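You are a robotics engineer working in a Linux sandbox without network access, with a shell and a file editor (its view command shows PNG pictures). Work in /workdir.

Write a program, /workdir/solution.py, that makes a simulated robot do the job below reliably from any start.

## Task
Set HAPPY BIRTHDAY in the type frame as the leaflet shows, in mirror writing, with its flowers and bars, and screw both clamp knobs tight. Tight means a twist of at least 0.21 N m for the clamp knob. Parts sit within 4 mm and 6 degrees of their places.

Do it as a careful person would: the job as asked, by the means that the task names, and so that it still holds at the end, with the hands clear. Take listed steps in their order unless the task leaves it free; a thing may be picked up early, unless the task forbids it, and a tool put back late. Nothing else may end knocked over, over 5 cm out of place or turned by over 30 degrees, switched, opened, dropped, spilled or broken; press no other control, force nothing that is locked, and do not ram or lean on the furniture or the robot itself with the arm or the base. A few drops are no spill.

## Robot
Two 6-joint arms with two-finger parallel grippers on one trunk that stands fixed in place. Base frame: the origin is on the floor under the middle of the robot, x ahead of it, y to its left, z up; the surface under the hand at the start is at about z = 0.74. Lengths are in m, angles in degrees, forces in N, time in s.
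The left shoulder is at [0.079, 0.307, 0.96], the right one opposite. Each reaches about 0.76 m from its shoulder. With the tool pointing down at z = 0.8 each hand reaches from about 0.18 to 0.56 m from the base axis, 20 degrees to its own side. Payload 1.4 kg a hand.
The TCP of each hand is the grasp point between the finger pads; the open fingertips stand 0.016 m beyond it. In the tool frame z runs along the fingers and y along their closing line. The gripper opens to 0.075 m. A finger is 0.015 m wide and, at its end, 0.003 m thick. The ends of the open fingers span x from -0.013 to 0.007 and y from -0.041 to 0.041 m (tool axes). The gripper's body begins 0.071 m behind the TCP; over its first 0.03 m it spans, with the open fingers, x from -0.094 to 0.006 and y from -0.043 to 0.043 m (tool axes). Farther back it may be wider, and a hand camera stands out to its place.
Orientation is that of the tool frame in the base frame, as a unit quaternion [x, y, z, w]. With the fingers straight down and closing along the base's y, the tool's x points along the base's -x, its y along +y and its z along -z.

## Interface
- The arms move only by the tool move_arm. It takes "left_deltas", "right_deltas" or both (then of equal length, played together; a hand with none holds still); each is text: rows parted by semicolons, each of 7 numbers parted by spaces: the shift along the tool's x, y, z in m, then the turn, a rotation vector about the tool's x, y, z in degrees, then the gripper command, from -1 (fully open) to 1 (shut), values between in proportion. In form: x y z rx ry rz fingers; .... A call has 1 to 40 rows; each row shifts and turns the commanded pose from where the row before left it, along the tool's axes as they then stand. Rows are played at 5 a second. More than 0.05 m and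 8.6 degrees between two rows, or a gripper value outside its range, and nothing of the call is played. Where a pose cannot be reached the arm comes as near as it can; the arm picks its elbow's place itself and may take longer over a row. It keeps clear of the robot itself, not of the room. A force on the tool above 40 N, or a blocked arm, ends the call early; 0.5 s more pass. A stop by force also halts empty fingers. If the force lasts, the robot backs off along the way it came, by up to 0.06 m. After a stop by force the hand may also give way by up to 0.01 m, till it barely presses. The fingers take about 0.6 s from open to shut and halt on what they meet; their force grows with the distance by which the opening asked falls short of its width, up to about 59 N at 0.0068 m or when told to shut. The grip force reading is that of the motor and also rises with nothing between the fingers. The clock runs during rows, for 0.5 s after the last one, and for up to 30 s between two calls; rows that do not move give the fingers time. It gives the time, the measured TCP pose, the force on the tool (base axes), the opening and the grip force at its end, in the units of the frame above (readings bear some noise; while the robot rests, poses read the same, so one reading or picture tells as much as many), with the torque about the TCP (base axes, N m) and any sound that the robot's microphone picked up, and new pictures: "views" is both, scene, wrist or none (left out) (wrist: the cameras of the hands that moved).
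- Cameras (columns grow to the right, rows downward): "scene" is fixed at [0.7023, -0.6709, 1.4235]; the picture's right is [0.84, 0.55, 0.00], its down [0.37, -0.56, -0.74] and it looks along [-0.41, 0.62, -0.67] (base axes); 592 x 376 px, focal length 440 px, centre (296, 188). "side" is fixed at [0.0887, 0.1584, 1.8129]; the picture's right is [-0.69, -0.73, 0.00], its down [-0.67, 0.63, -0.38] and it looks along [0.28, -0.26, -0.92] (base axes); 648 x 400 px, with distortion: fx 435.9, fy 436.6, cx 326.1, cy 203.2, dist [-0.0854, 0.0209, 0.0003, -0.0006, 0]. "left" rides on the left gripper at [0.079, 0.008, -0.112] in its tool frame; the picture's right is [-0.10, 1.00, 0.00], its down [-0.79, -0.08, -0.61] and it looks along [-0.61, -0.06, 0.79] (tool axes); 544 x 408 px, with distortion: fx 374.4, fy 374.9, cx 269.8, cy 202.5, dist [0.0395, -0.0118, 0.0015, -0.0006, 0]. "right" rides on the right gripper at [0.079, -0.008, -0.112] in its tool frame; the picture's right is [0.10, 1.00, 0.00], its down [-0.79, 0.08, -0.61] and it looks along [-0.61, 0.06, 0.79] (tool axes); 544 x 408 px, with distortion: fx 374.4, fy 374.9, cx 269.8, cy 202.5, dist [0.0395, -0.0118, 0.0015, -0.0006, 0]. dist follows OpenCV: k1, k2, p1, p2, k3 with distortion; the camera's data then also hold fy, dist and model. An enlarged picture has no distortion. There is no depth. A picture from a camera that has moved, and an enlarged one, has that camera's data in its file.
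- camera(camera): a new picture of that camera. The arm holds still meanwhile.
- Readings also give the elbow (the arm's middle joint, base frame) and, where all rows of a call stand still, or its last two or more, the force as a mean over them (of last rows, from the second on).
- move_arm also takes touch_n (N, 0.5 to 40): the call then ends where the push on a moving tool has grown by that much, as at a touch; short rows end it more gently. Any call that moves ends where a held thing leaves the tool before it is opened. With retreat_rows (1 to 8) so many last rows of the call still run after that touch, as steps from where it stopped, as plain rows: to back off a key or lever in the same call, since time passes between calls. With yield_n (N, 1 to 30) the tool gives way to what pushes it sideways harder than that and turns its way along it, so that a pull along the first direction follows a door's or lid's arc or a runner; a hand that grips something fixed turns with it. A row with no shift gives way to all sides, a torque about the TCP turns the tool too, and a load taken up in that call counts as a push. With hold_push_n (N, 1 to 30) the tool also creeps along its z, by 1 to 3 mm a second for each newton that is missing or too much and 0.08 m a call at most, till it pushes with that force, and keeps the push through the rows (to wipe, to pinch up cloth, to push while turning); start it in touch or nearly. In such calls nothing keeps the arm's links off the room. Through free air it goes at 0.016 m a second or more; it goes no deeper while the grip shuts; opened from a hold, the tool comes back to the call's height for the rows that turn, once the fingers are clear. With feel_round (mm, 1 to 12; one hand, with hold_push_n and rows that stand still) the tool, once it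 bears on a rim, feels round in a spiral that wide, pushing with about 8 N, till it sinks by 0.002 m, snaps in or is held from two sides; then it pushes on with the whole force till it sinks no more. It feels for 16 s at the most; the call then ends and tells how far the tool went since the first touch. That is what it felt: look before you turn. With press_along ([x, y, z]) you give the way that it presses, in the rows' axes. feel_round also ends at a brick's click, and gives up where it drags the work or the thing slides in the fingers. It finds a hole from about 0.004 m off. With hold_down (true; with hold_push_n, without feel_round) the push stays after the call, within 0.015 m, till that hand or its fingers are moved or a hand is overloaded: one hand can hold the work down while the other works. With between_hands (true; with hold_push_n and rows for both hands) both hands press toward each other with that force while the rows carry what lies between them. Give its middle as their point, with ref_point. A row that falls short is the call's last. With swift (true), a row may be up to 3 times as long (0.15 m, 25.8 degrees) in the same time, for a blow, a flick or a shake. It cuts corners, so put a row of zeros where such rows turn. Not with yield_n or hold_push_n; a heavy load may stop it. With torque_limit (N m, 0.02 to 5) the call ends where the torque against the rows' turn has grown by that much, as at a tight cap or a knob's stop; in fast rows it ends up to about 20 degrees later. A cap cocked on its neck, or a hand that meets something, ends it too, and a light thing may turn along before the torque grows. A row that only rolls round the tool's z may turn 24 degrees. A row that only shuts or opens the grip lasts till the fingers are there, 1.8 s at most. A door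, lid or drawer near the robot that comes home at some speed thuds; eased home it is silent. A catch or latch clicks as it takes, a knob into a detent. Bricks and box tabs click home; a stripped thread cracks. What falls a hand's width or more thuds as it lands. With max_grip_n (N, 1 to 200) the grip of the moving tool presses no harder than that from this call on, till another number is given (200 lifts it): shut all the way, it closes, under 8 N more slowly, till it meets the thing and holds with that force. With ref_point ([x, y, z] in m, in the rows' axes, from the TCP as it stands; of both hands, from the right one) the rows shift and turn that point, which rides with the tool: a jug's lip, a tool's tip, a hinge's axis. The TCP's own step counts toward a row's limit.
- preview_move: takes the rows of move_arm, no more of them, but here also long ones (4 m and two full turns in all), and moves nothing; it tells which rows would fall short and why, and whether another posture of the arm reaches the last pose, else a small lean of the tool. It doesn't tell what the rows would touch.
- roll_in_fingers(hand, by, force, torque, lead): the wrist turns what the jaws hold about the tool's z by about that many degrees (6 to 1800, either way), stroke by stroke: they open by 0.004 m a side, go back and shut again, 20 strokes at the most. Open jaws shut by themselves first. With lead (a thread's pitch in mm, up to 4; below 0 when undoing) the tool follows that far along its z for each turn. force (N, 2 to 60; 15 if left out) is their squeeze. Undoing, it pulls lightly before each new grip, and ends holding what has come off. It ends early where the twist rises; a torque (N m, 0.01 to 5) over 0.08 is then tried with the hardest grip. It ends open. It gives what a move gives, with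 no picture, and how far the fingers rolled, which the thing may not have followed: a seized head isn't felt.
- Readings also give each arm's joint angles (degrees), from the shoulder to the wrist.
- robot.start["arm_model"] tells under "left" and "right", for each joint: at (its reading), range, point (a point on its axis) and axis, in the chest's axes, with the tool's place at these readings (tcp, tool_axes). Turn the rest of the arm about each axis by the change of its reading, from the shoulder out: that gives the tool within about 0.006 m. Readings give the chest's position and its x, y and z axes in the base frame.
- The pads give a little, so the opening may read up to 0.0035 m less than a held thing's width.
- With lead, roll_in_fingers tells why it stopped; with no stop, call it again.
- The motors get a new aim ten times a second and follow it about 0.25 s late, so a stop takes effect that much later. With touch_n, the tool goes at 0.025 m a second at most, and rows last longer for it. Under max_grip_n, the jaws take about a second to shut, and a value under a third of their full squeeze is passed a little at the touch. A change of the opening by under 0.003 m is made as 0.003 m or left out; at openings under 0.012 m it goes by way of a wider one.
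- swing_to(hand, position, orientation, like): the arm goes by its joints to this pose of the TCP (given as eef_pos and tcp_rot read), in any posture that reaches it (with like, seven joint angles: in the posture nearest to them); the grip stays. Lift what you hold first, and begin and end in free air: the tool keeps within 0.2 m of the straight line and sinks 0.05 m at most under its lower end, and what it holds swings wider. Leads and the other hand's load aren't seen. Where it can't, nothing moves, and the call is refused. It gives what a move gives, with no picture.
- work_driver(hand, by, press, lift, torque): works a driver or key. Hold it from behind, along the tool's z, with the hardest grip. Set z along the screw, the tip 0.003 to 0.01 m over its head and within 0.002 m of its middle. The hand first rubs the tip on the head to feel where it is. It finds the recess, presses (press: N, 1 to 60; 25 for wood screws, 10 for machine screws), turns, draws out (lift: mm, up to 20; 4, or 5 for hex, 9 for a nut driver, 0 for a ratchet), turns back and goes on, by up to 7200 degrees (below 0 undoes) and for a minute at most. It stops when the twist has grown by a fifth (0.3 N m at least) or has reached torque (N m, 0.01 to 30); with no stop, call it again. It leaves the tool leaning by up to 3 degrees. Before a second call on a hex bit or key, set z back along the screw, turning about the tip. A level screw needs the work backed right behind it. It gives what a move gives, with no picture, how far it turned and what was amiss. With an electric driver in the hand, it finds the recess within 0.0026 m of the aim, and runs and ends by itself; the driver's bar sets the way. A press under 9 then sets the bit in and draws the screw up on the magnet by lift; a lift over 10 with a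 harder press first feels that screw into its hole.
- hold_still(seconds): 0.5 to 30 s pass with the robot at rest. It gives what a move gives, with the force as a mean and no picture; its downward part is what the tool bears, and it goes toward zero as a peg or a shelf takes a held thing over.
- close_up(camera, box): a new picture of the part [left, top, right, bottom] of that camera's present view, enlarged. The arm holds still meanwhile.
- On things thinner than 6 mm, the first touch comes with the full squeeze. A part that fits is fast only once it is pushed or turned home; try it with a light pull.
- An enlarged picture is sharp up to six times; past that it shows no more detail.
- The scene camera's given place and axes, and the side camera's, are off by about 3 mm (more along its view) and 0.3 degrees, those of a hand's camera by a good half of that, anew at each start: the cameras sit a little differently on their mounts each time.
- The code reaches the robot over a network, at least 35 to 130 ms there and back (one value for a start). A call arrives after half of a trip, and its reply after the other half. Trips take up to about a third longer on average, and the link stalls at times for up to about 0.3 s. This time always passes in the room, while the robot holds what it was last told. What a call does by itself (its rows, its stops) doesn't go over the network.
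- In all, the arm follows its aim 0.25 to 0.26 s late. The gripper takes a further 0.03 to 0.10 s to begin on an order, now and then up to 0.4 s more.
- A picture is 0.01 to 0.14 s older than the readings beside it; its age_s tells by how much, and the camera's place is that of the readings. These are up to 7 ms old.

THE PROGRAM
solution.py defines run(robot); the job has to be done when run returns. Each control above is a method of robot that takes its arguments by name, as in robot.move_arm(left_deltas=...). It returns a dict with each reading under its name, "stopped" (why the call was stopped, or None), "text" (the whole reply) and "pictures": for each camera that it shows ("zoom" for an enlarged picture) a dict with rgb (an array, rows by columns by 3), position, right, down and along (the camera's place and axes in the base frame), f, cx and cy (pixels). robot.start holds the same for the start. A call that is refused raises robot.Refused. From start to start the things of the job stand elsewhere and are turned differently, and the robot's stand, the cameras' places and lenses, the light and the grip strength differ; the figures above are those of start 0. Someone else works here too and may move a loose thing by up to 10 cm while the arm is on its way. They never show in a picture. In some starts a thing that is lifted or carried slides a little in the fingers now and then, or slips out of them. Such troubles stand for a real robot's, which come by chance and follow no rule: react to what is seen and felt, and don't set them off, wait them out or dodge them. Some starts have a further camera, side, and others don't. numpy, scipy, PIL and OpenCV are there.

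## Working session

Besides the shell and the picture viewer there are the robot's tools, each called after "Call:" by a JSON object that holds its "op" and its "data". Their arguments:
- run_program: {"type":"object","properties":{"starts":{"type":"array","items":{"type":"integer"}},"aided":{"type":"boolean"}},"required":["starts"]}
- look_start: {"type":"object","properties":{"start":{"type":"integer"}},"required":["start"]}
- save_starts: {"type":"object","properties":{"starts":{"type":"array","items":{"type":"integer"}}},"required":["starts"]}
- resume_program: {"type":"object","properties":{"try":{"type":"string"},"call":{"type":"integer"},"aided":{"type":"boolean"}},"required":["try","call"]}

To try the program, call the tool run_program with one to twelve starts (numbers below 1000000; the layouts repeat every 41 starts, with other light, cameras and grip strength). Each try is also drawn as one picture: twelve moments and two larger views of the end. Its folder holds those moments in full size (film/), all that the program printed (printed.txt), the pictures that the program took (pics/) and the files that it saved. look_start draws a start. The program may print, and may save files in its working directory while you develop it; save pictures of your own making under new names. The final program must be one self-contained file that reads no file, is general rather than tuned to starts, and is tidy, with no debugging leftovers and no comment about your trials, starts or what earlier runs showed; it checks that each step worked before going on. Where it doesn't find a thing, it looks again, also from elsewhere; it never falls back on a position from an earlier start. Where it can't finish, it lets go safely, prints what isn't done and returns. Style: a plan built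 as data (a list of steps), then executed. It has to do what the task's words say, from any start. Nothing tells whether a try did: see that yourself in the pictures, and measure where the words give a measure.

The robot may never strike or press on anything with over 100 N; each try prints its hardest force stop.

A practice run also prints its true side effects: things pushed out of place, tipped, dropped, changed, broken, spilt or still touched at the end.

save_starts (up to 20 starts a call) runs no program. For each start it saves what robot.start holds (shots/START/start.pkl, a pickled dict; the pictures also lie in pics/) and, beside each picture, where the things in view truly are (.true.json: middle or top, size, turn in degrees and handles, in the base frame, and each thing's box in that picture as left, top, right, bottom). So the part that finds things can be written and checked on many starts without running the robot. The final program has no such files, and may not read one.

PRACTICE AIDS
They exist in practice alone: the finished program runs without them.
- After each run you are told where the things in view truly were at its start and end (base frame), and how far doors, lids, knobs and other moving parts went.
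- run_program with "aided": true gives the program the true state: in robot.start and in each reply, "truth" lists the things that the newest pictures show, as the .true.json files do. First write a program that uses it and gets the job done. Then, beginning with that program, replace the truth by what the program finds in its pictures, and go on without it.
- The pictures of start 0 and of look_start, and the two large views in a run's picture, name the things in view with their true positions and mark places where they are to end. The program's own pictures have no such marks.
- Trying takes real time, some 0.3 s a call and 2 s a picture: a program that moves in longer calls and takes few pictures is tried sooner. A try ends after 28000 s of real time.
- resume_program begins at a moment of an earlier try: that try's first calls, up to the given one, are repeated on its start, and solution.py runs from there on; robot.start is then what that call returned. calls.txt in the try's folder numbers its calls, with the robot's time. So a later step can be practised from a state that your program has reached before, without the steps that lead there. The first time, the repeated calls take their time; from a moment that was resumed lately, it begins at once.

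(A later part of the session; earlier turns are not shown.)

```bash
cd /workdir; cat src/g_job.py
```

```text
# ---------------------------------------------------------------- the job

PITCH, KNOB_SEATED = 1.0 * MM, 21 * MM
EASY_MOVE = 5
# Readings of the twist (N m) hold up to 0.1 of the joints' friction, and tight is 0.21.
RUNNING_TWIST, TIGHT_TWIST, FULL_TWIST = 0.15, 0.32, 0.4


class Typesetter:
    def __init__(self, robot):
        self.robot, self.world = robot, World()
        self.arms = {hand: Arm(robot, self.world, hand) for hand in SIDE}
        self.planner, self.dice = Planner(self.world), np.random.default_rng(0)
        self.busy, self.parts, self.lost_at, self.fallen = 'left', {}, {}, []

    def take_turn(self, hand):
        """The arm of this hand, with the other one out of its way."""
        for other in self.arms.values():
            if other.hand != hand:
                other.park()
        self.busy = hand
        return self.arms[hand]

    # Looking.

    def look(self, arm):
        """Take a picture with the arm's camera and learn from it; return the things that it showed."""
        view = arm.view = arm.picture()
        self.world.aim(view)
        tool = arm.tool
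        margin = grid([-.0015, .0015], [-.0015, .002], [-.0015, .0015])
        view.cover(apply(tool, prism(rectangle(0.096, 0.14, (-0.042, 0)), -0.09, -0.056)))
        for s in (-1, 1):
            view.cover(apply(tool, ((FINGER[:, None] + margin).reshape(-1, 3) + Y * arm.width / 2) * [1, s, 1]))
        if arm.held:
            view.balance(self.world.grey[arm.hand])
            self.check_grasp(arm, view)
            for hull in arm.held.shape.hulls:
                view.cover(apply(tool @ arm.grasp, (hull[:, None] + margin).reshape(-1, 3)))
        self.world.balance(view)
        view.things = self.world.observe(view)
        return view.things

    def check_grasp(self, arm, view):
        """See how the held thing lies between the fingers, and whether it has slid."""
        tool, thing = arm.tool, arm.held
        T = tool @ arm.first_grasp
        axes = carry(T[:3, 3] - apply(tool, TIP)) @ np.kron(np.eye(2), tool[:3, :3])
        pivot = 0.2 if thing.kind == 'knob' else 1
        doubts = [axes @ np.diag((d * spread(1, 1)) ** 2) @ axes.T for d in ([0.8, 0.8, 0.6, 0.4, pivot, 0.4], [4, 1.2, 4, 0.8, 7 * pivot, 0.8])]
        stayed, slid = [fit_edges(view, thing.shape, T, doubt, play, Solids([])) for doubt, play in zip(doubts, (2 * MM, 9 * MM))]
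        shares = [fit.share if fit is not None and fit.count >= 15 else 0 for fit in (stayed, slid)]
        self.log('  grasp', [fit and ((offset(arm.first_grasp, inv(tool) @ fit.T) / spread(1, 1)).round(1), round(float(fit.share), 2)) for fit in (stayed, slid)])
        if shares[1] > max(0.55, shares[0] + 0.12):
            arm.grasp = arm.first_grasp = inv(tool) @ slid.T
            arm.grasp_share = shares[1]
        elif shares[0] > max(0.5, arm.grasp_share - 0.05):
            arm.grasp, arm.grasp_share = inv(tool) @ stayed.T, max(shares[0], arm.grasp_share)
        along = seek_ends(view, thing.shape, stayed, doubts[0], Solids([]), 24 * MM) if thing.kind == 'bar' else None
        if along is not None and along.share > max(0.65, *shares):
            self.log('HELD ENDS', (inv(T) @ along.T)[:3, 3].round(4), shares, along.share, stayed.amiss, along.amiss, stayed.count, along.count)
            arm.grasp = arm.first_grasp = inv(tool) @ along.T

    def scan(self, points, weights, heights, earlier=()):
        """Look from wherever shows the most weight of these points, from another side than the earlier views; return the view."""
        world, best, centre = self.world, (0, None, None), weights @ points / weights.sum()
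        for hand, arm in self.arms.items():
            n = 1500
            targets = points[self.dice.choice(len(points), n, p=weights / weights.sum())]
            yaws, leans, tilts = self.dice.uniform([-180, -25, -25], [180, 45, 25], (n, 3)).T * DEG
            poses = np.array([downward(np.zeros(3), yaw, lean) @ turn(tilt * X) for yaw, lean, tilt in zip(yaws, leans, tilts)])
            sight = poses[:, :3, :3] @ [-0.45, 0, 0.893]
            eyes = targets + sight * (self.dice.uniform(*heights, n) / sight[:, 2])[:, None]
            poses[:, :3, 3] = eyes - poses[:, :3, :3] @ HAND_CAMERA[hand][:3, 3]
            costs = world.strain(hand, poses) + abs(world.angles_for(hand, poses) - world.angles(hand)).max(1) + 3 * (hand != self.busy)
            bulk, blind = arm.bulk()[::3], arm.blind_view()
            for k in np.flatnonzero(np.isfinite(costs))[:150]:
                body = apply(poses[k], bulk)
                if body[:, 2].min() > world.cruise + 0.005 and world.easel.gap(body).min() > 0.035 and (body[:, 1] * SIDE[hand]).min() > -0.25:
                    blind.T = poses[k] @ HAND_CAMERA[hand]
                    gain = weights @ (self.shown(blind, points) * np.minimum(blind.detail(points), 1 / heights[0] / 3)) / (1 + costs[k] / 12)
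                    gain *= min([1] + [np.linalg.norm(unit(blind.eye - centre) - unit(view.eye - centre)) for view in earlier])
                    best = max(best, (gain, hand, poses[k]), key=lambda option: option[0])
        if not best[0]:
            raise Trouble('there is no place left to look from')
        arm = self.take_turn(best[1])
        arm.rise()
        arm.opening = 0.0
        arm.travel(best[2])
        self.look(arm)
        return arm.view

    def shown(self, view, points):
        corners = points[:, None] + grid([-0.018, 0.018], [-0.018, 0.018], [0])
        return view.shows(corners).all(1) & (view.detail(points) > 0.7) & ~self.world.easel.hide(points, view.eye, 0.01)

    def overview(self):
        """The view from the fixed camera."""
        picture = self.robot.camera(camera='scene')['pictures']['scene']
        view = View(picture, 'scene')
        view.T = camera_pose(picture)
        self.world.balance(view)
        return view

    def search(self, found, near=None, most=30):
        """Scan the table till found() holds, first round the point near and where stray wood shows; return whether it holds."""
        world, centre, sightings = self.world, self.world.frame.T[:3, 3], []
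        points = grid(*[np.arange(a, b, 0.025) for a, b in WORK_AREA.T], [TABLE + 0.015])
        points = points[(points[:, 0] > centre[0] - 0.22) & (remoteness(points) < 0.77) & (world.easel.gap(points) > 0.01)]
        weights, interest = np.exp(-(np.linalg.norm(points - centre, axis=1) / 0.48) ** 4), np.full(len(points), 12.0)
        if near is not None:
            weights += 50 * np.exp(-((points - near)[:, :2] ** 2).sum(1) / 0.08 ** 2)
        for k in range(most):
            if found():
                break
            view = view if k else self.overview()
            sightings.append((view.eye, world.wood(view)))
            hinted = np.linalg.norm(points[:, None] - world.strays(sightings), axis=2).min(1, initial=1) < 0.03
            self.log('scan', dict(world.lacking()), hinted.sum())
            view = self.scan(points, weights + hinted * interest, (0.24, 0.34) if k < 15 and near is None else (0.2, 0.3))
            shown = self.shown(view, points)
            weights[shown] *= 0.15
            interest[shown & hinted] *= 0.5
        return found()

    def inspect(self, things):
        """Look at these things from close above; return the pose of each as it would be if it need not lie flat."""
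        poses = dict.fromkeys(things)
        for _ in range(3):
            left = [thing for thing in things if poses[thing] is None]
            if left:
                points = np.vstack([apply(t.T, np.linspace(t.shape.corners.min(0), t.shape.corners.max(0), 5)[::4 if t.shape.radius < 0.05 else 1])
                                    for t in left])
                view = self.scan(points, np.ones(len(points)), (0.17, 0.27))
                poses.update({thing: self.world.fit_freely(view, thing) for thing in left})
        return poses

    def locate(self, kind):
        """Find a thing that may lie anyhow by its colours, and view it from all sides; return its pose and whether it lies flat."""
        world, known, witnesses = self.world, list(self.world.things), []
        near = self.lost_at.get(kind, world.frame.T[:3, 3])
        points = grid(*[np.arange(a, b, 0.006) for a, b in WORK_AREA.T], TABLE + np.arange(9, 45, 7) * MM)
        points = points[world.easel.gap(points) > 0.01]
        signs, spots = np.zeros((0, len(points))), grid(*[np.arange(a + 0.04, b - 0.08, 0.025) for a, b in WORK_AREA.T], [TABLE + 0.015])
        weights, centre = np.exp(-np.linalg.norm((spots - near)[:, :2], axis=1) / 0.05), None
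        favour = 0.7 + 0.3 * np.exp(-np.linalg.norm(points - near, axis=1) / 0.15)
        for _ in range(32):
            if centre is None:
                view = self.scan(spots, weights, (0.2, 0.3))
                weights[self.shown(view, spots)] *= 0.1
            else:
                view = self.scan(centre + grid([-0.02, 0.02], [-0.02, 0.02], [0]) * (2 if kind in LONG else 0.5), np.ones(4),
                                 (0.15, 0.25), [w.view for w in sharp])
            for thing in [t for t in world.things if t.kind == kind and t not in known]:
                world.remove(thing)
            witnesses.append(Witness(view, [t for t in world.things if t.sure], world.easel))
            signs = np.vstack([signs, witnesses[-1].signs(kind, points)])
            count = np.isfinite(signs).sum(0)
            support = np.exp(np.nansum(np.log(signs + 0.03), 0) / np.maximum(count, 1)) * (1 - 0.3 ** count) * favour
            k = next(k for k in np.argsort(-support) if 0 < witnesses[-1].room.gap(points[k:k + 1]) < (0.025 if points[k, 2] > TABLE + 0.02 else 9))
            centre = points[k] if support[k] > 0.17 else None
            sharp = [w for w, sign in zip(witnesses, signs[:, k]) if sign > 0.1 and w.view.detail(points[k]) > 0.8]
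            self.log('  locate', kind, points[k], round(support[k], 2), signs[:, k].round(2))
            if centre is not None and len(sharp) >= 4:
                found = find_pose(sharp[-6:], kind, centre, world.floor(centre))
                if found:
                    self.lost_at[kind] = centre
                    return found
                favour *= 1 - 0.7 * np.exp(-((points - centre)[:, :2] ** 2).sum(1) / 0.03 ** 2)
        raise Trouble(f'no {kind} was found')

    # Handling.

    def pick(self, arm, thing, grip, opening):
        """Close in on the thing, grip it and lift it."""
        self.lost_at[thing.kind] = thing.middle
        arm.rise()
        arm.opening = opening
        arm.travel(arm.above(thing.T @ grip.T))
        first_try, thing.failures = not thing.failures, (*thing.failures, thing.T @ grip.T)
        if thing not in (self.look(arm) or self.look(arm)) and (first_try or not thing.sure) and not grip.rough:
            thing.missed = 1
            raise Trouble(f'the {thing.kind} is not where it was')
        if not np.isfinite(self.planner.taking(thing.T, grip, thing)[0]):
            raise Trouble(f'something is in the way of the {thing.kind}')
        arm.glide(thing.T @ grip.T)
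        self.look(arm)
        self.log('  pick miss', thing in arm.view.things, (offset(thing.T @ grip.T, arm.tool) / spread(1, 1)).round(1))
        if arm.settle(thing.T @ grip.T, np.array([1.5, 1.5, 1.2, 2, 2, 2]) * spread(1, 1), TIP) > 4.5:
            raise Trouble(f'the hand does not get to the {thing.kind}')
        self.log('  pick set ', (offset(thing.T @ grip.T, arm.tool) / spread(1, 1)).round(1))
        grasp = inv(arm.tool) @ thing.T
        arm.fingers(0, max_grip_n=200)
        self.log('  width', arm.width, grip.width, arm.reply[arm.hand + '_grip_force'])
        if not (6 * MM if grip.rough else grip.width - 2.8 * MM) < arm.width < grip.width + 2 * MM:
            arm.fingers(opening)
            thing.missed = 1
            raise Trouble(f'the fingers did not close on the {thing.kind}')
        self.world.remove(thing)
        thing.failures = ()
        grasp = shift(apply(grasp, grip.T[:3, 3]) * [1, 0, 1]) @ inv(grip.T)
        arm.take(thing, squared(grasp, thing.kind, arm.width) if grip.rough else grasp)
        arm.rise()
        self.look(arm)

    def lower(self, arm, seat, tolerance=np.array([1, 1.5, 1.5, 1, 2, 1.5])):
        """Bring the held thing into its seat."""
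        world = self.world

        def tool_at(T):
            return world.frame.T @ T @ inv(arm.grasp)

        arm.travel(arm.above(tool_at(seat.clear[0])))
        self.look(arm)
        if not (arm.held.placed or seat.stud) and world.solids().gap(apply(world.frame.T @ seat.home, arm.held.shape.edges[:, :3])).min() < 0:
            raise Trouble(f'something lies where the {arm.held.kind} was to go')
        for T in seat.clear:
            if abs(offset(arm.tool, tool_at(T))[:3]).max() > 2 * MM:
                arm.glide(tool_at(T), pace=6 * MM)
                self.look(arm)
            self.log('  put miss', (offset(world.frame.T @ T, arm.tool @ arm.grasp) / spread(1, 1)).round(1))
            miss = arm.settle(tool_at(T), tolerance * spread(1, 1) * (1 if T is seat.clear[-1] else 1.6), arm.grasp[:3, 3])
            self.log('  put set ', (offset(world.frame.T @ T, arm.tool @ arm.grasp) / spread(1, 1)).round(1))
            if miss > 3.5:
                raise Trouble(f'the {arm.held.kind} does not get to its place')
        arm.glide(*map(tool_at, seat.touch), pace=4 * MM, touching=True)
        self.log('  put down', (offset(world.frame.T @ seat.touch[-1], arm.tool @ arm.grasp) / spread(1, 1)).round(1))

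    def put(self, arm, seat, rough=False):
        """Bring the held thing into its seat and let go; return whether it is seen to lie there."""
        world, thing = self.world, arm.held
        spot = apply(world.frame.T, seat.home[:3, 3])
        try:
            self.lower(arm, seat)
            if apply(arm.tool @ arm.grasp, thing.shape.corners)[:, 2].min() > world.floor(spot) + 6.5 * MM and (thing.placed or arm.bumps < 2):
                raise Trouble(f'the {thing.kind} does not go down')
        except Trouble:
            if not thing.placed:
                arm.bumps += 1
                self.planner.failed_spots.append(spot)
            raise
        arm.fingers(arm.width + 2 * MM + 2 * seat.release)
        thing.T, thing.merit = world.frame.T @ seat.home, 1.0
        self.lost_at[thing.kind] = thing.middle
        world.add(thing, np.r_[2.5 * MM, 2.5 * MM, LYING_FLAT[2:5], (4 if rough else 1) * min(5 * DEG, 2 * MM / thing.shape.radius)])
        if seat.shove:
            arm.glide(shift(seat.shove * world.frame.T[:3, 0] + 1.5 * MM * (Y + Z)) @ arm.tool, pace=5 * MM, touching=True, rest=1)
            arm.glide(shift(-4 * MM * world.frame.T[:3, 0]) @ arm.tool, rest=0, touching=True)
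        if rough:
            arm.glide(arm.tool @ shift(-15 * MM * Z), rest=0, touching=True)
        arm.rise()
        return thing in self.look(arm)

    def lay_down(self, arm):
        """Lay the held thing on a free part of the table, as upright as the grasp allows; return whether it is seen to stand there."""
< truncated lines 256-391 >
...          if self.world.frame_guess is not None:
                break
        else:
            raise Trouble('the type frame was not found')
        frame, found = self.world.frame_guess, []
        for hand, lean in ((arm.hand, 35), *itertools.product(SIDE, (45, 25))):
            arm = self.take_turn(hand)
            arm.travel(downward([frame[0, 3] - 0.06, frame[1, 3] + 0.06 * SIDE[hand], 0.98], -15 * DEG * SIDE[hand], lean * DEG))
            self.look(arm)
            found.append(find_leaflet(arm.view, frame))
            if found[-1][0] > 0.55:
                break
        self.world.easel = EASEL.at(max(found, key=lambda entry: entry[0])[1])
        for _ in range(8):
            if self.world.frame is None:
                points = apply(self.world.frame_guess, grid([-0.08, 0, 0.08], [-0.1, 0, 0.1], [BED]))
                self.scan(points, self.dice.uniform(0.5, 1, len(points)), (0.27, 0.38))
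        if self.world.frame is None:
            raise Trouble('the type frame was not seen clearly')
        self.log('frame', self.world.frame.T[:3, 3], 'easel', [(m, T[:2, 3], heading(T)) for m, T in found])

    def find_parts(self):
        self.search(lambda: not self.world.lacking(), most=20)
        self.world.found_at = [thing.T[:2, 3] for thing in self.world.things]

    def fetch_far_parts(self):
        """While the frame is empty the hand can reach low over it: bring in the parts that lie behind it."""
        world, planner = self.world, self.planner
        for _ in range(24):
            for thing in [t for t in world.things if not t.sure]:
                self.search(lambda: not world.lacking()[thing.kind], thing.middle, 4)
            far = [thing for kind in STOCK for thing in world.loose(kind) if world.in_frame(thing.T)[0, 3] > 0 and planner.takeable(thing) > 6]
            if not far:
                break
            self.bring_in(far[0], planner.cheapest(planner.rough_moves(far[0]), None))

    def set_part(self, name, kind, seat, place):
        """Bring a part into its seat in the frame and make sure that it lies flat there."""
        arm = self.take_for(kind, seat)
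        thing, thing.placed, thing.place = arm.held, True, place
        self.planner.failed_grips.append(inv(arm.grasp))
        seen = self.put(arm, seat) and kind not in LONG
        self.log('  lies', seen, (offset(self.world.frame.T @ seat.home, thing.T) / spread(1, 1)).round(1))
        if not (seen or self.lies_flat(thing) or self.lies_flat(thing)):
            self.world.remove(thing)
            self.fallen.append(kind)
            raise Trouble(f'the {kind} does not lie flat in the frame')
        self.parts[name], self.planner.failed_grips = thing, []

    def lies_flat(self, thing):
        """Whether a close look shows the thing flat on the frame's bed."""
        T, corners = self.inspect([thing])[thing], thing.shape.corners
        self.log('  inspected', T is not None and apply(self.world.in_frame(T), corners[corners[:, 2] == 0])[:, 2].max() - BED, (offset(thing.place, self.world.in_frame(thing.T)) / spread(1, 1)).round(1))
        return T is not None and apply(self.world.in_frame(T), corners[corners[:, 2] == 0])[:, 2].max() < BED + 4.5 * MM

    def outline(self, name):
        """A part's corners, in the frame's axes."""
        thing = self.parts[name]
        return apply(self.world.in_frame(thing.T), thing.shape.corners)

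    def lay_bar(self, row, x):
        """Lay a spacing bar at x, or as far short of it as the arms need."""
        if row:
            face = min(self.outline(name)[:, 0].min() for name in self.parts) - BAR[1] / 2
            seats = [bar_seat(face, gap * MM, 0) for gap in (5, 8, 11, 14, 17, 20) if face - gap * MM > -0.035 or gap == 5]
        else:
            seats = [bar_seat(x, 4.5 * MM, 13.5 * MM)] + [bar_seat(x, gap * MM, 0) for gap in (12, 20, 28)]
        costs = [self.planner.seat_cost('bar', seat) + (3 if row else 4) * k for k, seat in enumerate(seats)]
        self.log('bar seats', costs)
        self.set_part(('bar', row), 'bar', seats[np.argmin(costs)], flat(x, 0, np.pi / 2, BED))

    def set_block(self, row, k, x, y):
        kind, bar = ROWS[row][k], self.world.in_frame(self.parts['bar', row].T)
        face = bar[0, 3] + (y - bar[1, 3]) * bar[0, 0] / bar[1, 0] - BAR[1] / 2
        backed = face > x + DEPTH / 2 - 4 * MM
        gap = max(0, self.outline((row, k - 1))[:, 1].max() - (y - WIDTH[kind] / 2)) if k else 0
        height = 13 if k == len(ROWS[row]) - 1 else 6 if k else 4
        seat = block_seat(face - DEPTH / 2, y, gap + 4 * MM, height * MM, (16 if backed else 13) * MM)
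        self.set_part((row, k), kind, seat, flat(x, y, -np.pi / 2, BED))

    def shortfall(self, name):
        """How far a part lies short of its place toward the far rail, at its worst corner."""
        thing = self.parts[name]
        return apply(thing.place, thing.shape.corners)[:, 0].min() - self.outline(name)[:, 0].min()

    def push_up(self, names, allowed):
        """Push those of these parts that lie short toward the far rail, with all that is before them."""
        for _ in range(2 * len(names) + 3):
            name = max(names, key=self.shortfall)
            thing, corners = self.parts[name], self.outline(name)
            self.log('short', [round(self.shortfall(n) / MM, 1) for n in names])
            if self.shortfall(name) < allowed:
                return
            y = corners[:, 1].mean()
            if thing.kind == 'bar':
                y += np.clip(8 * (corners[corners[:, 1] < y, 0].min() - corners[corners[:, 1] > y, 0].min()), -0.04, 0.04)
            home = apply(thing.place, thing.shape.corners)[:, 0].min()
            moved = {t: (self.world.frame.T @ t.place - t.T)[:3, 3] * X for t in self.parts.values() if t is thing or t.place[0, 3] > home + 0.02}
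            self.push([corners[:, 0].min() - 11 * MM, y, BED + 7 * MM], [home + 4 * MM, y, BED + 7 * MM], moved)
            self.inspect([thing])
        raise Trouble('the type does not close up')

    def lay_clamp(self, x):
        self.set_part('clamp', 'clamp', clamp_seat(x), flat(x, 0, np.pi / 2, BED))

    def roll(self, arm, stud, tool, yaws, heights, **options):
        """Turn the hand about a stud, from the first of these headings and heights of the knob to the second."""
        n = int(abs(yaws[1] - yaws[0]) / (7.5 * DEG)) + 3
        arm.follow([self.world.angles_for(arm.hand, self.world.frame.T @ flat(*stud, np.interp(s, (0, 1), yaws), np.interp(s, (0, 1), heights)) @ tool)
                    for s in eased(n)], **options)

    def start_knob(self, k):
        """Press a knob onto its stud and turn it till a light pull shows that the thread has caught."""
        world, stud = self.world, STUDS[k]
        arm = self.take_for('knob', knob_seat(stud))
        for aside in grid([0, -1, 1], [0, -1, 1])[[0, 0, 1, 2, 3, 6, 0]] * 1.2 * MM:
            yaws = self.planner.swivel(arm.hand, stud, inv(arm.grasp))
            seat = knob_seat(stud + aside, yaws[0])
            self.lower(arm, seat, np.array([0.6, 0.6, 1.5, 1, 1, 4]))
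            self.log('knob pressed', np.array(yaws) / DEG, world.in_frame(arm.tool @ arm.grasp)[:3, 3] / MM)
            self.roll(arm, stud, inv(arm.grasp), yaws, [seat.touch[0][2, 3]] * 2, touching=True)
            low = arm.tool
            arm.glide(shift(7 * MM * Z) @ low, pace=3 * MM, touching=True)
            self.log('knob pulled', world.in_frame(low @ arm.grasp)[:3, 3] / MM, (arm.tool - low)[:3, 3] / MM, arm.reply[arm.hand + '_contact_force'])
            if (arm.tool - low)[2, 3] < 3 * MM and world.in_frame(low @ arm.grasp)[2, 3] < STUD_TOP - MM:
                thing, thing.placed, thing.T = arm.held, True, world.frame.T @ flat(*stud, 0, STUD_TOP - 5 * MM)
                arm.glide(low, pace=3 * MM, touching=True, rest=0)
                arm.fingers(2 * (KNOB_RADIUS + seat.release))
                self.parts['knob', k] = world.add(thing, np.r_[0.3 * MM, 0.3 * MM, 1.5 * MM, LYING_FLAT[3:5], DEG])
                return
        raise Trouble('the knob does not catch on its stud')

    def grip_knob(self, arm, k, tool, yaw, force, look):
        """Take hold of a knob on its stud with the hand at this heading; return the knob's height."""
        world, stud, thing = self.world, STUDS[k], self.parts['knob', k]
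        height, opening = world.in_frame(thing.T)[2, 3], 2 * KNOB_RADIUS + 12 * MM
        goal = world.frame.T @ flat(*stud, yaw, height) @ tool
        now = world.in_frame(arm.tool @ inv(tool))
        if arm.opening > 2 * KNOB_RADIUS and np.linalg.norm(now[:3, 3] - [*stud, height]) < 0.01 and now[2, 2] > np.cos(4 * DEG):
            arm.opening = opening
            self.roll(arm, stud, tool, (yaw + 0.3 - (yaw + 0.3 - heading(now)) % (2 * np.pi), yaw), [height] * 2, rest=1)
            arm.command_known = False
        else:
            arm.rise()
            arm.opening = opening
            arm.travel(arm.above(goal))
            self.look(arm)
            arm.glide(goal)
        if look:
            self.look(arm)
            height = max(POST_TOP, world.in_frame(thing.T)[2, 3])
            self.log('  knob seen', thing in arm.view.things, (world.in_frame(thing.T)[:3, 3] / MM).round(1))
        arm.settle(world.frame.T @ flat(*stud, yaw, height) @ tool, np.array([1.8, 1.8, 1.8, 2, 2, 5]) * spread(1, 1), TIP)
        arm.fingers(0, max_grip_n=force)
        self.log('  knob grip', arm.width)
        if abs(arm.width - 2 * KNOB_RADIUS) > 3 * MM:
            raise Trouble('the fingers did not close on the knob')
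        return height

    def tighten_knob(self, k):
        """Run a knob down stroke by stroke till it resists; then draw it up in small steps with the full grip, reading the twist."""
        world, stud, thing = self.world, STUDS[k], self.parts['knob', k]
        options = [(cost + SWITCH_COST * (hand != self.busy), hand, grip.T) for hand in SIDE
                   for cost, grip in zip(self.planner.final_grips(hand, thing, knob_seat(stud)), GRIPS['knob'])]
        _, hand, tool = min(options, key=lambda option: option[0])
        arm, (first, last), resists = self.take_turn(hand), self.planner.swivel(hand, stud, tool), False
        for count in range(int(8 * 2 * np.pi / (first - last)) + 5):
            height = self.grip_knob(arm, k, tool, first, 200 if resists else 35, resists or count % 2 == 0)
            yaws, twists = np.arange(first, max(last, first - 70 * DEG), -4 * DEG) if resists else np.linspace(first, last, 4), [0]
            for step in zip(yaws, yaws[1:]):
                self.roll(arm, stud, tool, step, [height - 0.5 * MM] * 2, touching=True, rest=0)
                twists.append(arm.reply[hand + '_ft_torque'][2])
                if min(twists[-2:]) > FULL_TWIST if resists else twists[-1] > RUNNING_TWIST:
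                    break
            self.log('stroke', resists, round(height / MM, 1), np.array([first, step[1]]) / DEG, twists[1:], arm.width)
            arm.fingers(2 * KNOB_RADIUS + 12 * MM)
            if resists and max(map(min, twists, twists[1:])) > TIGHT_TWIST and height < KNOB_SEATED + 2 * MM:
                return arm.rise()
            thing.T = shift(-min(PITCH * (first - step[1]) / (2 * np.pi), height - POST_TOP) * Z) @ thing.T
            world.cov[world.slots[thing][2], world.slots[thing][2]] += (0.4 * MM) ** 2
            resists = max(twists) > RUNNING_TWIST
        raise Trouble('the knob does not come tight')

    def proof_read(self):
        """See that every part lies flat in its place."""
        parts = {thing for thing in self.parts.values() if thing.place is not None}
        for thing in parts:
            self.world.loosen(thing, 1, 0.7 * MM / thing.shape.radius / DEG)
        unseen, views = {thing for thing in parts if thing.kind in WIDTH}, []
        while unseen and len(views) < 4:
            points = np.array([thing.middle for thing in unseen])
            views.append(self.scan(points, np.ones(len(points)), (0.2, 0.28), views))
            unseen -= views[-1].things
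        misses = {thing: offset(thing.place, self.world.in_frame(thing.T)) for thing in parts}
        self.log('proof', [(thing.kind, *(misses[thing][[0, 1, 5]] / [MM, MM, DEG]).round(1)) for thing in parts if np.linalg.norm(misses[thing][:2]) > 1.5 * MM], [t.kind for t in unseen])
        for thing, miss in misses.items():
            if thing in unseen or np.linalg.norm(miss[:3]) > 4 * MM or abs(miss[5]) > 6 * DEG:
                raise Trouble(f'the {thing.kind} is not in its place')

    def finish(self):
        for arm in self.arms.values():
            arm.park()


def make_plan():
    """The steps, each as its description, its method and that method's arguments."""
    steps = [('find the type frame', Typesetter.find_frame, ()), ('find the parts', Typesetter.find_parts, ()),
             ('fetch the parts behind the frame', Typesetter.fetch_far_parts, ())]
    x = INSIDE[0]
    for row, text in enumerate(ROWS):
        steps.append((f'lay spacing bar {row + 1}', Typesetter.lay_bar, (row, x - BAR[1] / 2)))
        if row:
            steps.append(('close up the first row', Typesetter.push_up, ([('bar', row)], 1.5 * MM)))
        x, y = x - BAR[1] - DEPTH, -INSIDE[1]
        for k, kind in enumerate(text):
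            steps.append((f'set {kind} of {text}', Typesetter.set_block, (row, k, x + DEPTH / 2, y + WIDTH[kind] / 2)))
            y += WIDTH[kind]
    steps += [('close up the second row', Typesetter.push_up, ([(1, k) for k in range(len(ROWS[1]))], 2 * MM)),
              ('lay the clamp bar', Typesetter.lay_clamp, (x - CLAMP[1] / 2,))]
    for k in range(len(STUDS)):
        steps += [(f'start knob {k + 1} on its stud', Typesetter.start_knob, (k,)), (f'screw knob {k + 1} tight', Typesetter.tighten_knob, (k,))]
    return steps + [('check the forme', Typesetter.proof_read, ()), ('take the hands clear', Typesetter.finish, ())]


PLAN = make_plan()
ATTEMPTS = 7


def carry_out(job, step):
    """Do one step, recovering and trying again after trouble; return the last trouble if it stays undone."""
    _, method, arguments = step
    job.arms[job.busy].command_known, trouble = False, None
    for _ in range(ATTEMPTS):
        try:
            if trouble:
                job.recover()
            return method(job, *arguments)
        except Exception as error:
            job.log('TROUBLE', step[0], error, '' if isinstance(error, Trouble) else _tb.format_exc())
            trouble = error
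    return trouble


def run(robot):
    job = Typesetter(robot)
    for k, step in enumerate(PLAN):
        job.log('==', step[0])
        trouble = carry_out(job, step)
        if trouble:
            carry_out(job, ('let go', Typesetter.let_go, ()))
            carry_out(job, PLAN[-1])
            print(f'Stopped: {trouble}. Not done: ' + '; '.join(text for text, _, _ in PLAN[k:]) + '.')
            return
    print('The type is set and both knobs are tight.')
```

```bash
cd /workdir; sed -n 254,393p src/g_job.py
```

```text
    def lay_down(self, arm):
        """Lay the held thing on a free part of the table, as upright as the grasp allows; return whether it is seen to stand there."""
        planner, thing, grip = self.planner, arm.held, Grip(inv(arm.grasp), arm.width, 0)
        thing.placed = False
        seats = sorted(planner.set_downs(thing.kind, arm.hand, grip, planner.resting_places(thing, arm.tool[:3, 3])), key=lambda s: s[0])
        if not seats:
            raise Trouble(f'there is no place to lay the {thing.kind} down')
        _, seat = min(seats[:25], key=lambda s: s[0] + planner.putting(s[1], grip, thing) + 3 * self.dice.random())
        self.log('lay down', thing.kind, round(_, 1), (self.world.frame.T @ seat.home)[:2, 3], seat.home[2, :3].round(2), seat.clear[0][2, :3].round(2))
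        return self.put(arm, seat, True) and seat.home[2, 2] > 0.9

    def stroke(self, stroke, moved, degrees):
        """Make a stroke that moves these things by their ways and may turn them so far; return the things seen afterwards."""
        arm, start = self.take_turn(stroke.hand), shift(stroke.start) @ stroke.T
        arm.rise()
        arm.opening = 0.0
        arm.travel(arm.above(start))
        self.look(arm)
        arm.glide(start)
        if arm.settle(start, spread(1.5, 3), TIP) > 4:
            raise Trouble('the fingers do not get to the start of their stroke')
        self.log('  stroke from', (offset(start, arm.tool) / spread(1, 1)).round(1))
        ends = [shift(p - stroke.press * Z) @ stroke.T for p in (stroke.start, stroke.end)]
        arm.glide(*ends[not stroke.press:], pace=5 * MM, touching=True)
        self.log('  stroked', (offset(shift(stroke.end) @ stroke.T, arm.tool) / spread(1, 1)).round(1))
        arm.glide(shift(4 * MM * unit(stroke.start - stroke.end) + stroke.press * Z) @ arm.tool, touching=True, rest=0)
        for thing, way in moved.items():
            thing.T = shift(way) @ thing.T
            self.world.loosen(thing, 2 + np.linalg.norm(way) / MM / 10, min(degrees, 3 * MM / thing.shape.radius / DEG))
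        arm.rise()
        return self.look(arm)

    def push(self, start, end, moved):
        """Push with shut fingertips from one point of the frame to another."""
        stroke = self.planner.pushing(*apply(self.world.frame.T, np.array([start, end])))
        self.log('push', stroke.cost, stroke.hand)
        if stroke.hand is None:
            raise Trouble('there is no room to push')
        self.stroke(stroke, moved, 4)

    def bring_in(self, thing, move):
        """Make this move with a thing that lies badly for the hands, or draw it nearer if that is the easier way."""
        stroke = self.planner.drawing(thing) if move is None or move.cost > EASY_MOVE else Stroke(np.inf)
        self.log('bring in', thing.kind, thing.T[:2, 3], move and (round(move.cost, 1), move.hand, (move.T @ move.grip.T)[:3, 2], round(move.grip.cost, 1)),
                 stroke.hand and (round(stroke.cost, 1), stroke.hand, stroke.T[:3, 3], stroke.way, stroke.T[:3, 2], stroke.T[:3, 0]))
        if stroke.hand and (move is None or stroke.cost < move.cost - EASY_MOVE):
            self.lost_at[thing.kind] = thing.middle + stroke.way
            thing.failures += (stroke.T,)
            thing.missed = thing not in self.stroke(stroke, {thing: stroke.way}, 15)
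            thing.failures = thing.failures[:-1]
        elif move:
            self.make(move, True)
        else:
            raise Trouble(f'the {thing.kind} is out of reach')

    def take_for(self, kind, seat):
        """Get a thing of this kind into a hand that can bring it into the seat; return that arm."""
        world, second_looks = self.world, 0
        for _ in range(14):
            if not self.search(lambda: world.loose(kind), self.lost_at.get(kind), 16):
                self.rescue(kind)
                continue
            move = self.planner.plan(world.loose(kind), seat, self.busy)
            if move is None or move.seat is None:
                thing = move.thing if move else world.loose(kind)[0]
                self.bring_in(thing, self.planner.cheapest(self.planner.rough_moves(thing), None))
                continue
            if move.seat is seat and move.thing.unread and second_looks < 4:
                second_looks += 1
                self.log('second look', kind, move.thing.lead)
                self.scan(move.thing.middle[None], np.ones(1), (0.17, 0.27), [self.arms[self.busy].view][:second_looks - 1])
                continue
            self.log('move', kind, move.hand, 'cost %.1f' % move.cost, 'direct' if move.seat is seat else 'relay', move.T[:2, 3], move.grip.T[:3, 3] / MM, move.grip.T[:3, 2], move.opening)
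            arm = self.make(move, move.seat is not seat)
            if arm.held:
                return arm
        raise Trouble(f'the {kind} could not be taken')

    def make(self, move, relay):
        arm, move.thing.T = self.take_turn(move.hand), move.T
        self.pick(arm, move.thing, move.grip, move.opening)
        if relay:
            move.thing.missed = not (self.lay_down(arm) if move.grip.rough else self.put(arm, move.seat))
        return arm

    def rescue(self, kind):
        """Find a fallen thing and turn it over, grip by grip, till it stands upright on the table."""
        world, failures = self.world, (np.eye(4),)
        for _ in range(8):
            T, lies_flat = self.locate(kind)
            self.log('located', kind, lies_flat, apply(T, SHAPES[kind].middle), T[2, :3].round(2), round(heading(T) / DEG), find_pose.note)
            if lies_flat and world.floor(T[:3, 3]) == TABLE and (abs(T[2, 2]) if kind == 'bar' else T[2, 2]) > 0.9:
                return
            doubt = spread(1.5, 2 * MM / SHAPES[kind].radius / DEG) * ([1, 1, 0.3, 0.3, 0.3, 1] if lies_flat else 1)
            thing = world.add(Thing(kind, T, 1.0, SAFE_LEAD, failures=failures), doubt)
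            try:
                move = self.planner.righting(thing)
                self.log('righting', move and (round(move.cost, 1), move.hand, move.grip.cost, (T @ move.grip.T)[:3, 2].round(2), move.seat.home[2, :3].round(2), move.seat.clear[0][2, :3].round(2)))
                self.make(move, True) if move else self.bring_in(thing, None)
            finally:
                world.remove(thing)
        raise Trouble(f'the {kind} does not come upright')

    def let_go(self):
        """After trouble: lift the hands clear, and lay down on the table whatever they still hold."""
        self.arms[self.busy].command_known = False
        for arm in self.arms.values():
            if arm.dropped:
                self.lost_at[arm.dropped] = arm.tool[:3, 3]
                self.fallen, arm.dropped = self.fallen + [arm.dropped] * (arm.dropped not in self.fallen), None
            if arm.held:
                arm.fingers(0)
            elif arm.width > 6 * MM and not arm.opening:
                arm.fingers(arm.width + 10 * MM)
            arm.rise()
            thing = arm.held
            if thing and (not self.lay_down(arm) or thing.kind in self.fallen):
                self.world.remove(thing)
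                self.fallen += [thing.kind] * (thing.kind not in self.fallen)

    def recover(self):
        self.let_go()
        while self.fallen:
            self.rescue(self.fallen[0])
            self.fallen.pop(0)

    # The steps.

    def find_frame(self):
        """Find the frame and the leaflet behind it, from well above the table."""
        for arm in self.arms.values():
            arm.swing(ik(arm.hand, arm.home()))
        for x, y, yaw, hand in itertools.product((0.38, 0.3), (0.17, 0.06), (60, 30), SIDE):
            arm = self.take_turn(hand)
            arm.opening = 0.0
            arm.travel(downward([x, y * SIDE[hand], 0.93], -yaw * DEG * SIDE[hand], -5 * DEG))
            self.look(arm)
            if self.world.frame_guess is not None:
                break
        else:
```

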